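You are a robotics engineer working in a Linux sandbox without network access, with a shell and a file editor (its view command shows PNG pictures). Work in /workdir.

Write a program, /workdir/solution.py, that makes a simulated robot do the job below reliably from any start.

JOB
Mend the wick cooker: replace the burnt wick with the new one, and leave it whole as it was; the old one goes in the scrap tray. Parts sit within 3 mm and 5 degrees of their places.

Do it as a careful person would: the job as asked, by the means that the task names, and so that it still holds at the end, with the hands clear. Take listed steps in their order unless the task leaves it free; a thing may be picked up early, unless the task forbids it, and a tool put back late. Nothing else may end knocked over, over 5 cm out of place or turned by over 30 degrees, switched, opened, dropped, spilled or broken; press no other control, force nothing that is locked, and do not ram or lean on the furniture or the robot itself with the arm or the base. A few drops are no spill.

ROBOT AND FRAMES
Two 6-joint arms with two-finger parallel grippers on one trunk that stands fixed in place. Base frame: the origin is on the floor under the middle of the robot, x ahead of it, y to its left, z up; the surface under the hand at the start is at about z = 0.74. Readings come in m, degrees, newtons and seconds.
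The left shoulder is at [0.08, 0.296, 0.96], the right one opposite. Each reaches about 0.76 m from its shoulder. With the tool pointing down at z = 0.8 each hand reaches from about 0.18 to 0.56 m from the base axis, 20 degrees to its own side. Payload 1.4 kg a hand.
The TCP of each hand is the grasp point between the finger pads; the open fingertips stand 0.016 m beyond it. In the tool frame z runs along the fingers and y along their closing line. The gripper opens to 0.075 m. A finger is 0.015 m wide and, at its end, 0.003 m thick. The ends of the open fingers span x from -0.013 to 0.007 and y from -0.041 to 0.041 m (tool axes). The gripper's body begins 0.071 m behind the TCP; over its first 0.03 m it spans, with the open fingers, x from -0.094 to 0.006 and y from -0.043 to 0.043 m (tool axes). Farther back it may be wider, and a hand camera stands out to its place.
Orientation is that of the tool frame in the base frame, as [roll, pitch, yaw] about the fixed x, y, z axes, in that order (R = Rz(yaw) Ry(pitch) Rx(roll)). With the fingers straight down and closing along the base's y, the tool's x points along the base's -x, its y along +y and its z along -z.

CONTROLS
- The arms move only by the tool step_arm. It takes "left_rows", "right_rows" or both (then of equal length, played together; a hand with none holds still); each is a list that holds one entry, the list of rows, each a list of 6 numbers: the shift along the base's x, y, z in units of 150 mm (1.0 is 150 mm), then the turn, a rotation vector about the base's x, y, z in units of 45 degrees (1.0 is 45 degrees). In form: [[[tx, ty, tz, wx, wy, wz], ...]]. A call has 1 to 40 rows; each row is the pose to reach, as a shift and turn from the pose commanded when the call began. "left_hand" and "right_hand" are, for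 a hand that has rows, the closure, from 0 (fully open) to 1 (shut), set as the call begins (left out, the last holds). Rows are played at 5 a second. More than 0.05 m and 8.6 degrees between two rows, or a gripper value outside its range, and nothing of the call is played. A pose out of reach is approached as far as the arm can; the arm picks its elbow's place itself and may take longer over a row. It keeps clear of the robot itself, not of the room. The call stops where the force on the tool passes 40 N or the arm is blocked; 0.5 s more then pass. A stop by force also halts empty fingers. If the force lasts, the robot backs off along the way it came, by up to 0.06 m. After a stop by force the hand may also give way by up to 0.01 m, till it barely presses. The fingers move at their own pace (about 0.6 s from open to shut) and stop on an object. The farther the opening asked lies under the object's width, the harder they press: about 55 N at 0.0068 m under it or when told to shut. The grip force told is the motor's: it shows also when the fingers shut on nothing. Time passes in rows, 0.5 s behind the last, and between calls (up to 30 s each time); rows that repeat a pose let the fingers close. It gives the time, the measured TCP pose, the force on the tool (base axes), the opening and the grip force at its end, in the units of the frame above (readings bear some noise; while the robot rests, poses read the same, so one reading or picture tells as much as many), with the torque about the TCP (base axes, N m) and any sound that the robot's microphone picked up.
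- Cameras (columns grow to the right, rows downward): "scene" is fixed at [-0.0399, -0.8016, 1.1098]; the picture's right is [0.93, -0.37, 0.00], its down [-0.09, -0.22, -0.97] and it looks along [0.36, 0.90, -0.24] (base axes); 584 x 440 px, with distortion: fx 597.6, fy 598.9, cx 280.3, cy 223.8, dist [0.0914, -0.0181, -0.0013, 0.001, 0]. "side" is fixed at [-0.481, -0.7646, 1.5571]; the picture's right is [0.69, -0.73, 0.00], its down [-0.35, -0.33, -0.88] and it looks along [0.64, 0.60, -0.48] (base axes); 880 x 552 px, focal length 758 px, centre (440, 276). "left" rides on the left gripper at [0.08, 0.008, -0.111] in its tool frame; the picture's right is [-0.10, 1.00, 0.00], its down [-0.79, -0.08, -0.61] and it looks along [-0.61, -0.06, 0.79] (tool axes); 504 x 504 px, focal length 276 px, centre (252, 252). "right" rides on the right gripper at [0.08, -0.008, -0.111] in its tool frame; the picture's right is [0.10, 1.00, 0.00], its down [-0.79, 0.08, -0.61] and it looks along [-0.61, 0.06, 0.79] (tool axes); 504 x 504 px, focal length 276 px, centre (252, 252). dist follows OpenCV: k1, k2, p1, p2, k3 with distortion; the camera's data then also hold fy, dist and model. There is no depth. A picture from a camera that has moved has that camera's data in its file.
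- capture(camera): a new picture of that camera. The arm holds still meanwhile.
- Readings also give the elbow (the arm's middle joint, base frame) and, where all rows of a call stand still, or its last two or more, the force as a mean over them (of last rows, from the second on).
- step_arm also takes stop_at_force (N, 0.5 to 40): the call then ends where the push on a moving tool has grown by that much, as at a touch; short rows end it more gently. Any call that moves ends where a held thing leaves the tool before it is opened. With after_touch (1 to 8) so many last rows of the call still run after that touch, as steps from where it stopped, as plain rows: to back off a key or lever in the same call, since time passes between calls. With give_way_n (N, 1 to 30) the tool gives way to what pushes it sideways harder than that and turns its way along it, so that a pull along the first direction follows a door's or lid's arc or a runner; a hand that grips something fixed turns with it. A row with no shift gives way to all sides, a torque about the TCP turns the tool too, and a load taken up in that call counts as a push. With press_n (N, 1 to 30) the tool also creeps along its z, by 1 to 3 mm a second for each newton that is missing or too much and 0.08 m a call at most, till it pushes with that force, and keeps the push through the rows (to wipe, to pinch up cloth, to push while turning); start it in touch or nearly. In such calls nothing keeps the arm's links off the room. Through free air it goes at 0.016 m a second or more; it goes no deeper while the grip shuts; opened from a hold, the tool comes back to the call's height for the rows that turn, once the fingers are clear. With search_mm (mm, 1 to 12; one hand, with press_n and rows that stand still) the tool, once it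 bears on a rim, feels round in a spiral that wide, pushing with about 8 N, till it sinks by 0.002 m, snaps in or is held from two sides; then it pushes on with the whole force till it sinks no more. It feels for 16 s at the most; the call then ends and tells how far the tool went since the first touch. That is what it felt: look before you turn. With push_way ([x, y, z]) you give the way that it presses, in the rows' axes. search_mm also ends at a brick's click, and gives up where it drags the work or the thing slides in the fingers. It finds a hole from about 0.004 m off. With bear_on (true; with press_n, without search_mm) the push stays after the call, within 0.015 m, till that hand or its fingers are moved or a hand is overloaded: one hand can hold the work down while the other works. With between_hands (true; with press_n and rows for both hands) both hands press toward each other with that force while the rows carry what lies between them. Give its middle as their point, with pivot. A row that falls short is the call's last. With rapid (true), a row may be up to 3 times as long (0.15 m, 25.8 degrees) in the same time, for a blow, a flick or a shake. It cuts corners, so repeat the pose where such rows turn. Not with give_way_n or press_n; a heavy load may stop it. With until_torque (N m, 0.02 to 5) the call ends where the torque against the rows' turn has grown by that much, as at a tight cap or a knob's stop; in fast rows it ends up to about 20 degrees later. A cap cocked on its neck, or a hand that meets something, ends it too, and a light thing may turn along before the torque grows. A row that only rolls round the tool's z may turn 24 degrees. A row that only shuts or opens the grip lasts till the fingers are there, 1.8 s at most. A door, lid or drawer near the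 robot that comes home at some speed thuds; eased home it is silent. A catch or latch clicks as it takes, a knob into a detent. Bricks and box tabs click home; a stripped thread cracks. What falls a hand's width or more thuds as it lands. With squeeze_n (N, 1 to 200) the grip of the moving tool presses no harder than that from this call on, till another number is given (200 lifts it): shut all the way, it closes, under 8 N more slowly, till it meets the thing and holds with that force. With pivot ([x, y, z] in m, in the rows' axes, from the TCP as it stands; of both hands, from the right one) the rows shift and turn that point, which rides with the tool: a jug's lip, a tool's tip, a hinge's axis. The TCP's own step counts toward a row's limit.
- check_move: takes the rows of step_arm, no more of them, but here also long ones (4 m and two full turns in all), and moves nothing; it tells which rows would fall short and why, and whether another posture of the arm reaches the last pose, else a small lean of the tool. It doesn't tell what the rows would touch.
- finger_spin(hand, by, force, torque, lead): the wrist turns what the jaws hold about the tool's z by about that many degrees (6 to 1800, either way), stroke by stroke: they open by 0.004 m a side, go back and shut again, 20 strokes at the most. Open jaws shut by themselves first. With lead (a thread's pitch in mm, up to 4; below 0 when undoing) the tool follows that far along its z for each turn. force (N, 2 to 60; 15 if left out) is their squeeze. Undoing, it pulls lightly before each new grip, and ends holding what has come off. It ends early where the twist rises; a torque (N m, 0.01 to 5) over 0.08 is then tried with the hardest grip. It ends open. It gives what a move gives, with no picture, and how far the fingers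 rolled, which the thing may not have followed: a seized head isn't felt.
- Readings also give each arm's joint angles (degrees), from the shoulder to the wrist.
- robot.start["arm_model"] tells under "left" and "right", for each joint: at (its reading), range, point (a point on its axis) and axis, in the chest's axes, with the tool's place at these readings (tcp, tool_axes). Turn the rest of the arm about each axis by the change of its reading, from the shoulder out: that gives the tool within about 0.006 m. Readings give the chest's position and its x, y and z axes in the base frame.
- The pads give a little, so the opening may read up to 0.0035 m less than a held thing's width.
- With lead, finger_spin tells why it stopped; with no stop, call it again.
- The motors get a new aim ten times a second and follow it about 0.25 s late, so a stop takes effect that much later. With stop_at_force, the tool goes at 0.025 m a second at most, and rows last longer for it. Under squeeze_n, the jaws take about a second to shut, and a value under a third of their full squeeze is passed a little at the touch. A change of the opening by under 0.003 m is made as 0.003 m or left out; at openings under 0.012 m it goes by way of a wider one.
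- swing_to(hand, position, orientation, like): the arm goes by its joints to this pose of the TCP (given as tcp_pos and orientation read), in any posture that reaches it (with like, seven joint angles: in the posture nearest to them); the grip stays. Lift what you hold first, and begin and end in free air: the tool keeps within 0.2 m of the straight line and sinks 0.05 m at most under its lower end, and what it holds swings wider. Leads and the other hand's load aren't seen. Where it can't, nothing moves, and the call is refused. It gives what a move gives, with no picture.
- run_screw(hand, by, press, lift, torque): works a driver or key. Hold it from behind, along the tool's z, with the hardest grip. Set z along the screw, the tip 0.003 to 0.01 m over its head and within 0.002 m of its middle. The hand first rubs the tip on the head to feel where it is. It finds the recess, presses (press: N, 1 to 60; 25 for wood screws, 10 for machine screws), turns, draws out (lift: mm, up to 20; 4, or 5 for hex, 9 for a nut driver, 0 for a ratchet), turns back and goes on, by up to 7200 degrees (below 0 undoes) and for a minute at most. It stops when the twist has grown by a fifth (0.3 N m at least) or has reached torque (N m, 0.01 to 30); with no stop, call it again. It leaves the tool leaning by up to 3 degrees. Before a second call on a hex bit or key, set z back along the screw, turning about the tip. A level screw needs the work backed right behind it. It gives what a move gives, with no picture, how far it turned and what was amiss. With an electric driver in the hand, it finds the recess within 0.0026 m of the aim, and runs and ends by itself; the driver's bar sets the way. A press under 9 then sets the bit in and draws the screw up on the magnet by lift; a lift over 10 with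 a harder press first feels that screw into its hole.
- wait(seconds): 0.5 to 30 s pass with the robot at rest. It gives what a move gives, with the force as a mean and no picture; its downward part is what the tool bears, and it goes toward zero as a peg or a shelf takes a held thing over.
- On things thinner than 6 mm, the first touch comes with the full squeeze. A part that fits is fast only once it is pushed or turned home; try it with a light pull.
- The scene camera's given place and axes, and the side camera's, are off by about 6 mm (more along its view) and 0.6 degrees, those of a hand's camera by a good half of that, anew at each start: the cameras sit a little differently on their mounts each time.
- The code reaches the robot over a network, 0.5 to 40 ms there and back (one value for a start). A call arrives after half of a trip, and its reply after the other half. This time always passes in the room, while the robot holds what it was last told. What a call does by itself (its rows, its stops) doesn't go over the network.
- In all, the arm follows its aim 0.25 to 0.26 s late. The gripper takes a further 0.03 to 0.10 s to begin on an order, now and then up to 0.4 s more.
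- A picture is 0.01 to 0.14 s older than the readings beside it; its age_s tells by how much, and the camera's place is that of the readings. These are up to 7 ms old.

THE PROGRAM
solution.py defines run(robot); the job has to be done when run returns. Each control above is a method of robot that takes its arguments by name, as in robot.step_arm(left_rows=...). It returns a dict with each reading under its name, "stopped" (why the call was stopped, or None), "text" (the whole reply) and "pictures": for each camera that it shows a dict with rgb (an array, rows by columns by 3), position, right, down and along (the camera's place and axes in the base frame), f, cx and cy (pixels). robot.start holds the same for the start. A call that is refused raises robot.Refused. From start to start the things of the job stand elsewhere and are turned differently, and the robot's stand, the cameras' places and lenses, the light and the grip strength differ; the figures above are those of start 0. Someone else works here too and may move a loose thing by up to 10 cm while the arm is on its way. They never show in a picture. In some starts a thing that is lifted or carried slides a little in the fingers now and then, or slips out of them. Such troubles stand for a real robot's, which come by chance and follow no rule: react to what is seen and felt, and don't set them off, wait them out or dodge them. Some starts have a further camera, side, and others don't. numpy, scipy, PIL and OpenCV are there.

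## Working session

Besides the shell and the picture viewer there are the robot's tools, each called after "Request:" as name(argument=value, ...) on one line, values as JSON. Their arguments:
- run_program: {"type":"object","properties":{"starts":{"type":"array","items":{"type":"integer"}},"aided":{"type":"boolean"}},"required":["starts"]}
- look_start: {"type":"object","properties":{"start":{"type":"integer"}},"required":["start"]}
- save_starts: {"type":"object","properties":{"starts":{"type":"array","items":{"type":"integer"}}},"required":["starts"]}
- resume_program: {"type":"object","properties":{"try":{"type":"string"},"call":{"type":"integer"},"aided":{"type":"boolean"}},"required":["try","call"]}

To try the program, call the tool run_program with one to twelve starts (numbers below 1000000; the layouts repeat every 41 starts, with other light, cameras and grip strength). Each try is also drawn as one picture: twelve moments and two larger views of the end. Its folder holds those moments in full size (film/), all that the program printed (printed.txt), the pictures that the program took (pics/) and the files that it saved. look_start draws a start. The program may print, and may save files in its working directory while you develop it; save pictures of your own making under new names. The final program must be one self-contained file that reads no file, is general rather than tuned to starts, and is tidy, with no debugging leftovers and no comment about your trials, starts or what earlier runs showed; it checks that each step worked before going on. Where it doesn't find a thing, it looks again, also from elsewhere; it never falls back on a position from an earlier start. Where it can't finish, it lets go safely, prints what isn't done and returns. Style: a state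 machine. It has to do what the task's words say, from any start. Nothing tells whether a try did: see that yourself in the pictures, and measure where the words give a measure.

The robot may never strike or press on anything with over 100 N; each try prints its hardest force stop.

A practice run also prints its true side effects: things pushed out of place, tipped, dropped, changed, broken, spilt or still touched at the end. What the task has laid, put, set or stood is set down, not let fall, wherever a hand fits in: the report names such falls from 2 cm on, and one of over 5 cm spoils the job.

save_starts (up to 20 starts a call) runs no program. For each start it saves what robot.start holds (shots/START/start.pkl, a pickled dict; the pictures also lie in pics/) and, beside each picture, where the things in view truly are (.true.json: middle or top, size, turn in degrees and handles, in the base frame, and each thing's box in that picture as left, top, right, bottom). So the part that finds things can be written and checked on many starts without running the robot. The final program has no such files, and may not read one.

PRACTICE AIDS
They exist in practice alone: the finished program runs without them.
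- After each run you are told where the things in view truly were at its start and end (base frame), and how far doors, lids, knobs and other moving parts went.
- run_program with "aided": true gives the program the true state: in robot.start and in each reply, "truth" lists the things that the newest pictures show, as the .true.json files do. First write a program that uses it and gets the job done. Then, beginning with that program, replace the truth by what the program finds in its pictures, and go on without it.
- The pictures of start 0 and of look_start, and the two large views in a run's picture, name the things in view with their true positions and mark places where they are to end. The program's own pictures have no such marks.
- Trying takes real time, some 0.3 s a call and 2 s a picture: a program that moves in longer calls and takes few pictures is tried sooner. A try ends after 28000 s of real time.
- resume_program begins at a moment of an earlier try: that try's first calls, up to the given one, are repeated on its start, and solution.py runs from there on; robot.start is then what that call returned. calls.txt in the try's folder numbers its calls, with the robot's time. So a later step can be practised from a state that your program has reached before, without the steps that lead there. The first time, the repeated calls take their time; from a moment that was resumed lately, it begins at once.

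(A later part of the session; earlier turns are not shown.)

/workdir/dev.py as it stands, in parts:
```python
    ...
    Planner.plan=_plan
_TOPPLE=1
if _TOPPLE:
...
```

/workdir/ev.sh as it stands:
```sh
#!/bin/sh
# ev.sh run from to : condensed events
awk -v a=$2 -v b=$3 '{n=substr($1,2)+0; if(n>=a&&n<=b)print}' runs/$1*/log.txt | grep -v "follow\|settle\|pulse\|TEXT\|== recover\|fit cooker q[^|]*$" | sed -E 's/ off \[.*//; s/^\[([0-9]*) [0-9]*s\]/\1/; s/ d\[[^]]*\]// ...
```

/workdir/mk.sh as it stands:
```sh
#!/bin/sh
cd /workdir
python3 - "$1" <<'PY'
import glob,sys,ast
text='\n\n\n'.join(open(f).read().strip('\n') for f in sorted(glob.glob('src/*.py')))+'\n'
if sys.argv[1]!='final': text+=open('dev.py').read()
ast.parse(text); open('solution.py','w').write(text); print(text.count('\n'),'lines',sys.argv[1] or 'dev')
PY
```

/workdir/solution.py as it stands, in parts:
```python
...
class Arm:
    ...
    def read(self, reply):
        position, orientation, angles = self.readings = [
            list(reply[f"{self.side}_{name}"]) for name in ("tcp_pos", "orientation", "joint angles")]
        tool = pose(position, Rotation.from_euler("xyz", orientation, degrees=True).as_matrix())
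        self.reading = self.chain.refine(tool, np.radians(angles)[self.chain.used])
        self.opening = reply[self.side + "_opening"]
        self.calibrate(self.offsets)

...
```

```bash
cd /workdir && for s in 340 338 346; do echo "#### $s"; n=$(grep -m1 "TEST TOPPLE" runs/036_start$s/log.txt | sed -E 's/^\[([0-9]+) .*/\1/'); ./ev.sh 036_start$s $n $((n+70)) 130 | grep -v LOOK | grep "chimney\|grip . 0 \|TROUBLE" | head -12; done
```

```text
#### 340
71 !!TROUBLE TEST topple
72 grip r 0 -> 0.0
73 == search chimney
77 plan chimney right cost 22 lean 70 swing 20 to table [260 55 740]
77 == pick right chimney 
89 grip r 0 -> 0.0148
93 plan chimney right cost 19 lean 70 swing 21 to table [245 25 740]
117 grip l 0 -> 0.0549
#### 338
68 !!TROUBLE TEST topple
69 grip l 0 -> 0.0
70 == search chimney
86 plan chimney left cost 15 lean 55 swing 0 to table [485 550 740]
86 == pick left chimney 
98 grip l 0 -> 0.0148
104 plan chimney left cost 10 lean 55 swing -0 to table [470 565 740]
125 grip l 0 -> 0.0546
#### 346
69 !!TROUBLE TEST topple
70 grip l 0 -> 0.0
71 == search chimney
75 plan chimney left cost 13 lean 5 swing -75 to table [307 651 779]
75 == pick left chimney 
86 grip l 0 -> 0.0148
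92 plan chimney left cost 12 lean 5 swing -75 to table [307 650 779]
102 plan chimney left cost 25 lean 55 swing 0 to table [350 640 740]
102 == pick left chimney 
113 grip l 0 -> 0.0148
117 plan chimney left cost 11 lean 54 swing -0 to table [350 640 740]
```

```bash
cd /workdir && cp -r src old/src8 && cp src/30_view.py /tmp/30_view.py && rm -rf src && cp -r old/src6 src && cp /tmp/30_view.py src/30_view.py && diff -r old/src6 src; sed -i 's/^_TOPPLE=1/_TOPPLE=0/' dev.py; ./mk.sh final; awk 'length>120' solution.py; grep -n "TEST\|_log\|pickle\|open(\|nip\b\|truth" solution.py; python3 -m pyflakes solution.py 2>&1 | head; cp solution.py old/final_037.py; diff old/final_032.py solution.py
```

```text
diff -r old/src6/30_view.py src/30_view.py
105c105,109
<         return 1 if thing.colour(self.sample(self.project(marks)), self.white).mean() >= 0.4 else -1
---
>         pixels = self.project(marks)
>         coloured = thing.colour(self.sample(pixels), self.white)
>         if thing.colour is is_brass:    # bare table in warm light has the same hue
>             coloured &= self.sample(pixels, (self.patches > 0).astype(np.float32)) < 0.5
>         return 1 if coloured.mean() >= 0.4 else -1
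2232 lines final
python3.13: No module named pyflakes
619c619,623
<         return 1 if thing.colour(self.sample(self.project(marks)), self.white).mean() >= 0.4 else -1
---
>         pixels = self.project(marks)
>         coloured = thing.colour(self.sample(pixels), self.white)
>         if thing.colour is is_brass:    # bare table in warm light has the same hue
>             coloured &= self.sample(pixels, (self.patches > 0).astype(np.float32)) < 0.5
>         return 1 if coloured.mean() >= 0.4 else -1
636a641,647
>     def other_heights(self):
>         """Changes of the joint offsets that raise and lower the hand, if its height is still in doubt."""
>         jacobian = self.arm.jacobian
>         if np.sqrt(jacobian[2] @ self.arm.doubt @ jacobian[2]) < 0.002:
>             return []
>         return [np.linalg.lstsq(jacobian, np.r_[rise * UP, 0, 0, 0], rcond=0.01)[0] for rise in (-0.014, 0.014)]
> 
1097a1109
> CRISP_MATCH = 0.75      # asked of the tray, whose rim also matches the foot of its wall quite well
1252c1264
<         if max(fit.quality for fit in fits) < GOOD_MATCH:
---
>         if max(fit.quality for fit in fits) < (CRISP_MATCH if self.tray in free else GOOD_MATCH):
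1260c1272
<             fits += [Fit(view, free, WIDE, aim=aim).polished() for aim in view.other_aims()]
---
>             fits += [Fit(view, free, WIDE, aim=aim).polished() for aim in view.other_aims() + view.other_heights()]
1952,1953c1964,1965
<     def set_down(self, arm, parent, place):
<         """Stands the held part on the table or in the tray."""
---
>     def set_down(self, arm, parent, place, leeway=0.024):
>         """Stands the held part on the table or in the tray, unless it is borne more than leeway too high."""
1968c1980
<         if not borne or self.check_load(arm) and arm.place[2, 3] > tool_at(0.012)[2, 3]:
---
>         if not borne or self.check_load(arm) and arm.place[2, 3] > tool_at(leeway)[2, 3]:
2162c2174,2177
<         """Stands the part on the table or in the tray; the spot counts as failed until it has worked."""
---
>         """Stands the part on the table or in the tray; the spot counts as failed until it has worked.
> 
>         Where spot after spot seems too high it is the arm that reads wrong, so each failure widens the leeway."""
>         leeway = min(0.012 + 0.006 * len(self.part.failed_spots), 0.024)
2164c2179
<         self.hands.set_down(self.plan.arm, self.plan.parent, self.plan.place)
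---
>         self.hands.set_down(self.plan.arm, self.plan.parent, self.plan.place, leeway)
```

Request:
run_program(starts=[373,374,375,376,377,378,379,380,381,382,383,384])

```text
start 373: the program ran to its end; ended at 377 s after 210 calls; force stops 0; side effects: none; picture: runs/037_start373/film.png
truly, at the start (base frame, m): wick cooker middle [0.434, 0.181, 0.816], turned -71.0 degrees; new wick middle [0.487, -0.067, 0.765], turned -176.0 degrees; burner chimney middle [0.441, 0.183, 0.844], turned -71.0 degrees; pan support middle [0.441, 0.184, 0.897], turned -71.0 degrees; burnt wick middle [0.441, 0.183, 0.82], turned -71.0 degrees; stove scrap top [0.3, -0.18, 0.744], turned -90.0 degrees; scrap tray middle [0.3, -0.18, 0.754], turned -90.0 degrees
truly, at the end (base frame, m): wick cooker middle [0.434, 0.181, 0.816], turned -71.0 degrees; new wick middle [0.44, 0.183, 0.82], turned -152.0 degrees; burner chimney middle [0.441, 0.184, 0.844], turned -71.0 degrees; pan support middle [0.442, 0.184, 0.897], turned -71.0 degrees; burnt wick middle [0.3, -0.18, 0.769], turned -118.0 degrees; stove scrap top [0.3, -0.18, 0.744], turned -90.0 degrees; scrap tray middle [0.3, -0.18, 0.754], turned -90.0 degrees
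The cooker has its new wick and is whole again; the burnt wick is in the scrap tray.

start 374: the program ran to its end; ended at 394 s after 225 calls; force stops 0; side effects: none; picture: runs/037_start374/film.png
truly, at the start (base frame, m): wick cooker middle [0.472, 0.242, 0.816], turned -132.0 degrees; new wick middle [0.393, 0.034, 0.765], turned 122.0 degrees; burner chimney middle [0.478, 0.237, 0.844], turned -132.0 degrees; pan support middle [0.479, 0.236, 0.897], turned -132.0 degrees; burnt wick middle [0.478, 0.237, 0.82], turned -132.0 degrees; stove scrap top [0.4, -0.13, 0.744], turned -90.0 degrees; scrap tray middle [0.4, -0.13, 0.754], turned -90.0 degrees
truly, at the end (base frame, m): wick cooker middle [0.472, 0.242, 0.816], turned -132.0 degrees; new wick middle [0.479, 0.237, 0.82], turned 155.0 degrees; burner chimney middle [0.479, 0.235, 0.844], turned -132.0 degrees; pan support middle [0.479, 0.236, 0.897], turned -132.0 degrees; burnt wick middle [0.401, -0.131, 0.769], turned -180.0 degrees; stove scrap top [0.4, -0.13, 0.744], turned -90.0 degrees
The cooker has its new wick and is whole again; the burnt wick is in the scrap tray.

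start 375: the program ran to its end; ended at 378 s after 214 calls; force stops 0; side effects: none; picture: runs/037_start375/film.png
truly, at the start (base frame, m): wick cooker middle [0.441, 0.12, 0.816], turned -79.0 degrees; new wick middle [0.414, -0.037, 0.765], turned -89.0 degrees; burner chimney middle [0.448, 0.121, 0.844], turned -79.0 degrees; pan support middle [0.449, 0.122, 0.897], turned -79.0 degrees; burnt wick middle [0.448, 0.121, 0.82], turned -79.0 degrees; stove scrap top [0.35, -0.18, 0.744], turned -90.0 degrees; scrap tray middle [0.35, -0.18, 0.754], turned -90.0 degrees
truly, at the end (base frame, m): wick cooker middle [0.441, 0.12, 0.816], turned -79.0 degrees; new wick middle [0.448, 0.122, 0.82], turned -70.0 degrees; burner chimney middle [0.448, 0.122, 0.844], turned -79.0 degrees; pan support middle [0.448, 0.122, 0.897], turned -79.0 degrees; burnt wick middle [0.351, -0.18, 0.769], turned -115.0 degrees; stove scrap top [0.35, -0.18, 0.744], turned -90.0 degrees
The cooker has its new wick and is whole again; the burnt wick is in the scrap tray.

start 376: the program ran to its end; ended at 481 s after 277 calls; force stops 0; side effects: none; picture: runs/037_start376/film.png
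truly, at the start (base frame, m): wick cooker middle [0.475, 0.11, 0.816], turned -25.0 degrees; new wick middle [0.578, -0.253, 0.765], turned 68.0 degrees; burner chimney middle [0.478, 0.117, 0.844], turned -25.0 degrees; pan support middle [0.478, 0.118, 0.897], turned -25.0 degrees; burnt wick middle [0.478, 0.117, 0.82], turned -25.0 degrees; stove scrap top [0.4, -0.23, 0.744], turned -90.0 degrees; scrap tray middle [0.4, -0.23, 0.754], turned -90.0 degrees
truly, at the end (base frame, m): wick cooker middle [0.475, 0.11, 0.816], turned -25.0 degrees; new wick middle [0.478, 0.117, 0.82], turned 121.0 degrees; burner chimney middle [0.478, 0.117, 0.844], turned -25.0 degrees; pan support middle [0.478, 0.118, 0.897], turned -25.0 degrees; burnt wick middle [0.398, -0.232, 0.769], turned -74.0 degrees; stove scrap top [0.4, -0.23, 0.744], turned -90.0 degrees; scrap tray middle [0.4, -0.23, 0.754], turned -90.0 degrees
The cooker has its new wick and is whole again; the burnt wick is in the scrap tray.

start 377: the program ran to its end; ended at 502 s after 276 calls; force stops 0; side effects: none; picture: runs/037_start377/film.png
truly, at the start (base frame, m): wick cooker middle [0.389, 0.145, 0.816], turned -45.0 degrees; new wick middle [0.497, -0.065, 0.765], turned -139.0 degrees; burner chimney middle [0.394, 0.15, 0.844], turned -45.0 degrees; pan support middle [0.395, 0.15, 0.897], turned -45.0 degrees; burnt wick middle [0.394, 0.15, 0.82], turned -45.0 degrees; stove scrap top [0.35, -0.13, 0.744], turned -90.0 degrees; scrap tray middle [0.35, -0.13, 0.754], turned -90.0 degrees
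truly, at the end (base frame, m): wick cooker middle [0.389, 0.145, 0.816], turned -45.0 degrees; new wick middle [0.394, 0.149, 0.82], turned -128.0 degrees; burner chimney middle [0.393, 0.15, 0.844], turned -45.0 degrees; pan support middle [0.394, 0.151, 0.897], turned -45.0 degrees; burnt wick middle [0.349, -0.129, 0.769], turned -75.0 degrees; stove scrap top [0.35, -0.13, 0.744], turned -90.0 degrees
take: the left arm stopped in row 16 (left hand): the held thing left the tool; the commanded pose is now the measured one
take: the left arm stopped in row 5 (left hand): the held thing left the tool; the commanded pose is now the measured one
The cooker has its new wick and is whole again; the burnt wick is in the scrap tray.

start 378: the program ran to its end; ended at 496 s after 262 calls; force stops 0; side effects: none; picture: runs/037_start378/film.png
truly, at the start (base frame, m): wick cooker middle [0.516, 0.184, 0.816], turned -61.0 degrees; new wick middle [0.612, -0.068, 0.765], turned -132.0 degrees; burner chimney middle [0.522, 0.187, 0.844], turned -61.0 degrees; pan support middle [0.523, 0.188, 0.897], turned -61.0 degrees; stove scrap top [0.4, -0.18, 0.744], turned -90.0 degrees; scrap tray middle [0.4, -0.18, 0.754], turned -90.0 degrees
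truly, at the end (base frame, m): wick cooker middle [0.516, 0.184, 0.816], turned -61.0 degrees; new wick middle [0.523, 0.188, 0.82], turned -86.0 degrees; burner chimney middle [0.523, 0.188, 0.844], turned -61.0 degrees; pan support middle [0.522, 0.188, 0.897], turned -61.0 degrees; burnt wick middle [0.399, -0.183, 0.769], turned -122.0 degrees; stove scrap top [0.4, -0.18, 0.744], turned -90.0 degrees
take: the new wick is too far out for this grasp
The cooker has its new wick and is whole again; the burnt wick is in the scrap tray.

start 379: the program ran to its end; ended at 505 s after 251 calls; force stops 0; side effects: none; picture: runs/037_start379/film.png
truly, at the start (base frame, m): wick cooker middle [0.463, 0.133, 0.816], turned -81.0 degrees; new wick middle [0.566, -0.241, 0.765], turned 167.0 degrees; burner chimney middle [0.471, 0.134, 0.844], turned -81.0 degrees; pan support middle [0.472, 0.135, 0.897], turned -81.0 degrees; burnt wick middle [0.471, 0.134, 0.82], turned -81.0 degrees; stove scrap top [0.4, -0.18, 0.744], turned -90.0 degrees; scrap tray middle [0.4, -0.18, 0.754], turned -90.0 degrees
truly, at the end (base frame, m): wick cooker middle [0.463, 0.133, 0.816], turned -81.0 degrees; new wick middle [0.471, 0.134, 0.82], turned -129.0 degrees; burner chimney middle [0.47, 0.134, 0.844], turned -81.0 degrees; pan support middle [0.472, 0.134, 0.897], turned -81.0 degrees; burnt wick middle [0.402, -0.181, 0.769], turned -113.0 degrees; stove scrap top [0.4, -0.18, 0.744], turned -90.0 degrees
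fit: the right hand has no clear way
The cooker has its new wick and is whole again; the burnt wick is in the scrap tray.

start 380: the program ran to its end; ended at 441 s after 238 calls; force stops 0; side effects: none; picture: runs/037_start380/film.png
truly, at the start (base frame, m): wick cooker middle [0.472, 0.288, 0.816], turned -49.0 degrees; new wick middle [0.582, 0.042, 0.765], turned -7.0 degrees; burner chimney middle [0.478, 0.293, 0.844], turned -49.0 degrees; pan support middle [0.479, 0.293, 0.897], turned -49.0 degrees; burnt wick middle [0.478, 0.293, 0.82], turned -49.0 degrees; stove scrap top [0.4, -0.03, 0.744], turned -90.0 degrees; scrap tray middle [0.4, -0.03, 0.754], turned -90.0 degrees
truly, at the end (base frame, m): wick cooker middle [0.472, 0.288, 0.816], turned -49.0 degrees; new wick middle [0.477, 0.293, 0.82], turned -58.0 degrees; burner chimney middle [0.477, 0.293, 0.844], turned -50.0 degrees; pan support middle [0.479, 0.293, 0.897], turned -49.0 degrees; burnt wick middle [0.399, -0.028, 0.769], turned -98.0 degrees; stove scrap top [0.4, -0.03, 0.744], turned -90.0 degrees
fit: the left arm stopped in row 22 (left hand): the held thing left the tool; the commanded pose is now the measured one
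The cooker has its new wick and is whole again; the burnt wick is in the scrap tray.

start 381: the program ran to its end; ended at 476 s after 278 calls; force stops 0; side effects: none; picture: runs/037_start381/film.png
truly, at the start (base frame, m): wick cooker middle [0.407, 0.172, 0.816], turned -60.0 degrees; new wick middle [0.478, -0.166, 0.765], turned 84.0 degrees; burner chimney middle [0.413, 0.176, 0.844], turned -60.0 degrees; pan support middle [0.414, 0.176, 0.897], turned -60.0 degrees; burnt wick middle [0.413, 0.176, 0.82], turned -60.0 degrees; stove scrap top [0.3, -0.23, 0.744], turned -90.0 degrees; scrap tray middle [0.3, -0.23, 0.754], turned -90.0 degrees
truly, at the end (base frame, m): wick cooker middle [0.407, 0.172, 0.816], turned -60.0 degrees; new wick middle [0.413, 0.175, 0.82], turned 149.0 degrees; burner chimney middle [0.414, 0.175, 0.844], turned -60.0 degrees; pan support middle [0.413, 0.176, 0.897], turned -60.0 degrees; burnt wick middle [0.298, -0.231, 0.769], turned -126.0 degrees; stove scrap top [0.3, -0.23, 0.744], turned -90.0 degrees; scrap tray middle [0.3, -0.23, 0.754], turned -90.0 degrees
fit: the chimney doesn't enter its seat
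The cooker has its new wick and is whole again; the burnt wick is in the scrap tray.

start 382: the program ran to its end; ended at 437 s after 253 calls; force stops 0; side effects: none; picture: runs/037_start382/film.png
truly, at the start (base frame, m): wick cooker middle [0.448, 0.225, 0.816], turned -92.0 degrees; new wick middle [0.643, 0.173, 0.765], turned -159.0 degrees; burner chimney middle [0.455, 0.225, 0.844], turned -92.0 degrees; pan support middle [0.456, 0.225, 0.897], turned -92.0 degrees; burnt wick middle [0.455, 0.225, 0.82], turned -92.0 degrees; stove scrap top [0.4, -0.03, 0.744], turned -90.0 degrees; scrap tray middle [0.4, -0.03, 0.754], turned -90.0 degrees
truly, at the end (base frame, m): wick cooker middle [0.448, 0.225, 0.816], turned -92.0 degrees; new wick middle [0.456, 0.224, 0.82], turned -163.0 degrees; burner chimney middle [0.456, 0.224, 0.844], turned -92.0 degrees; pan support middle [0.456, 0.225, 0.897], turned -91.0 degrees; burnt wick middle [0.4, -0.033, 0.769], turned -108.0 degrees; stove scrap top [0.4, -0.03, 0.744], turned -90.0 degrees
take: the new wick isn't where it was
The cooker has its new wick and is whole again; the burnt wick is in the scrap tray.

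start 383: the program ran to its end; ended at 409 s after 220 calls; force stops 0; side effects: none; picture: runs/037_start383/film.png
truly, at the start (base frame, m): wick cooker middle [0.392, 0.158, 0.816], turned -104.0 degrees; new wick middle [0.331, -0.025, 0.765], turned -21.0 degrees; burner chimney middle [0.399, 0.156, 0.844], turned -104.0 degrees; pan support middle [0.4, 0.156, 0.897], turned -104.0 degrees; burnt wick middle [0.399, 0.156, 0.82], turned -104.0 degrees; stove scrap top [0.25, -0.23, 0.744], turned -90.0 degrees; scrap tray middle [0.25, -0.23, 0.754], turned -90.0 degrees; cooker leaflet middle [0.669, -0.019, 0.873], turned -93.0 degrees
truly, at the end (base frame, m): wick cooker middle [0.392, 0.158, 0.816], turned -104.0 degrees; new wick middle [0.4, 0.156, 0.82], turned -14.0 degrees; burner chimney middle [0.4, 0.156, 0.844], turned -104.0 degrees; pan support middle [0.401, 0.156, 0.897], turned -104.0 degrees; burnt wick middle [0.252, -0.225, 0.769], turned -130.0 degrees; stove scrap top [0.25, -0.23, 0.744], turned -90.0 degrees; scrap tray middle [0.25, -0.23, 0.754], turned -90.0 degrees
The cooker has its new wick and is whole again; the burnt wick is in the scrap tray.

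start 384: the program ran to its end; ended at 392 s after 232 calls; force stops 0; side effects: none; picture: runs/037_start384/film.png
truly, at the start (base frame, m): wick cooker middle [0.475, 0.311, 0.816], turned -106.0 degrees; new wick middle [0.508, 0.018, 0.765], turned 117.0 degrees; burner chimney middle [0.482, 0.309, 0.844], turned -106.0 degrees; pan support middle [0.483, 0.309, 0.897], turned -106.0 degrees; burnt wick middle [0.482, 0.309, 0.82], turned -106.0 degrees; stove scrap top [0.35, -0.08, 0.744], turned -90.0 degrees; scrap tray middle [0.35, -0.08, 0.754], turned -90.0 degrees
truly, at the end (base frame, m): wick cooker middle [0.475, 0.311, 0.816], turned -106.0 degrees; new wick middle [0.481, 0.309, 0.82], turned 150.0 degrees; burner chimney middle [0.481, 0.309, 0.844], turned -106.0 degrees; pan support middle [0.483, 0.309, 0.897], turned -106.0 degrees; burnt wick middle [0.351, -0.078, 0.769], turned -160.0 degrees; stove scrap top [0.35, -0.08, 0.744], turned -90.0 degrees
The cooker has its new wick and is whole again; the burnt wick is in the scrap tray.
```

View /workdir/runs/037_start377/film.png

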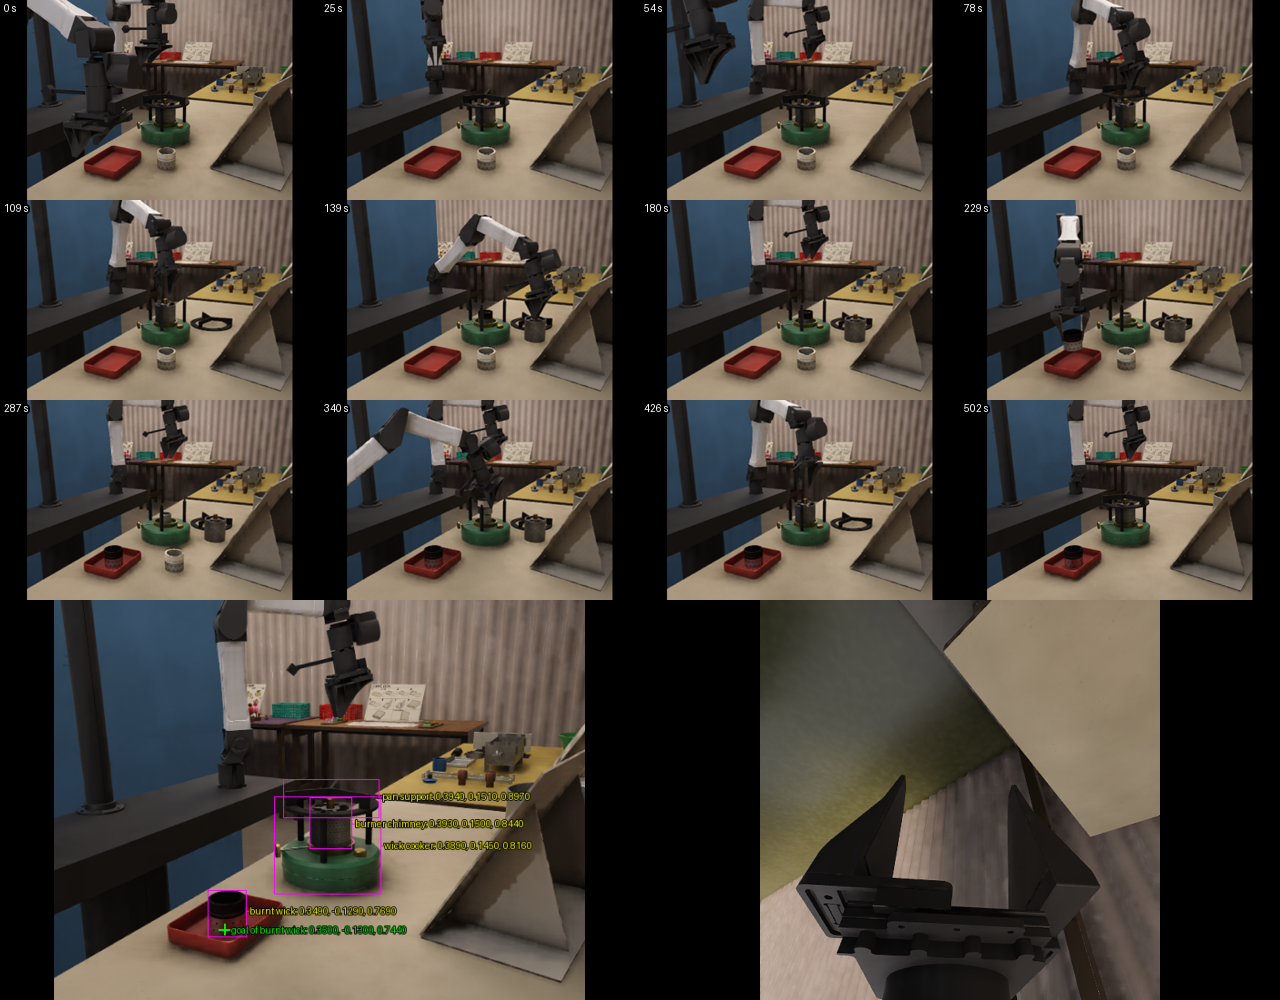

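View /workdir/runs/037_start380/film.png

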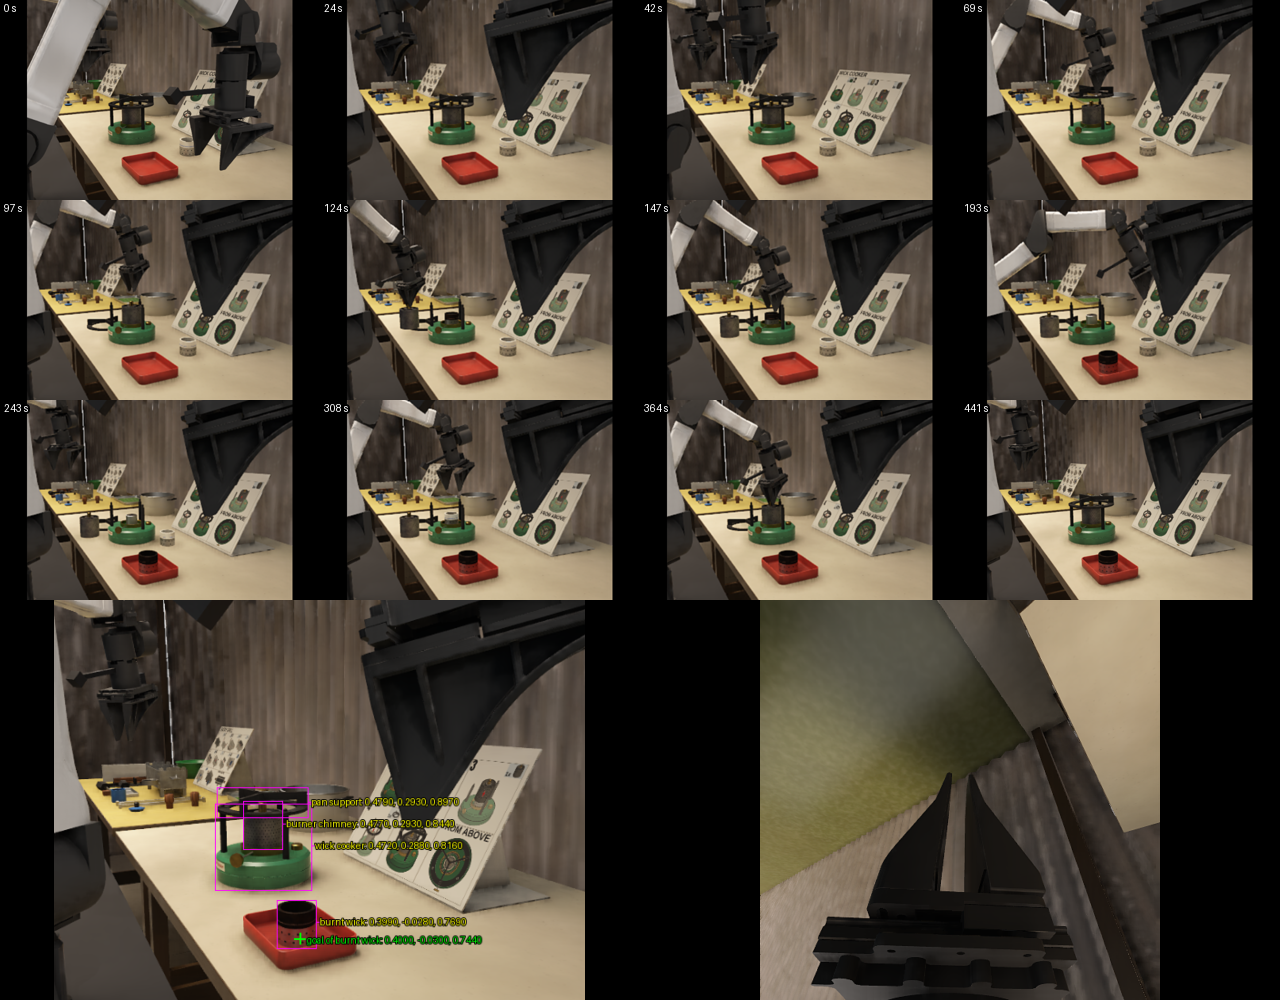

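View /workdir/runs/037_start381/film.png

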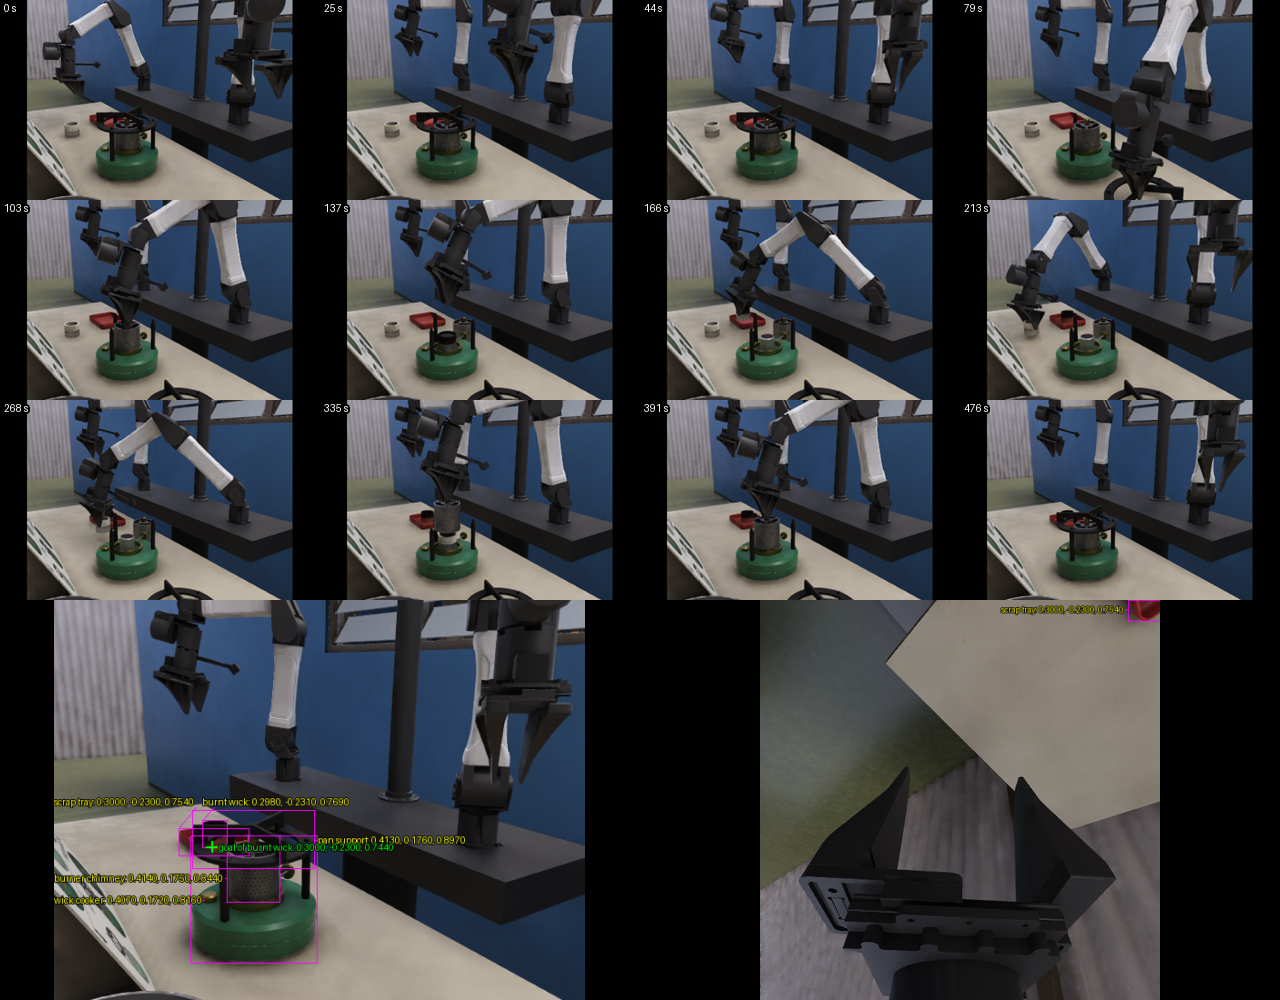

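```bash
cd /workdir; cmp solution.py old/final_037.py && echo same; ls runs/037_start377; grep -n "print(" solution.py; grep -n -i "trial\|start [0-9]\|run [0-9]\|debug\|todo" solution.py; python3 - <<'EOF'
import ast,re
s=open('solution.py').read(); t=ast.parse(s)
names=[n.name for n in ast.walk(t) if isinstance(n,(ast.FunctionDef,ast.ClassDef))]+[x.id for n in t.body if isinstance(n,ast.Assign) for y in n.targets for x in ast.walk(y) if isinstance(x,ast.Name)]
print('unused:',[n for n in set(names) if len(re.findall(r'\b'+n+r'\b',s))<2])
EOF
```

```text
same
calls.txt
film
film.png
pics
printed.txt
solution.py
2079:                print(f"{state.__name__}: {trouble}")
2210:        print("The cooker has its new wick and is whole again; the burnt wick is in the scrap tray.")
2228:        print("Not done:", "; ".join(left) or "the last check")
unused: []
```

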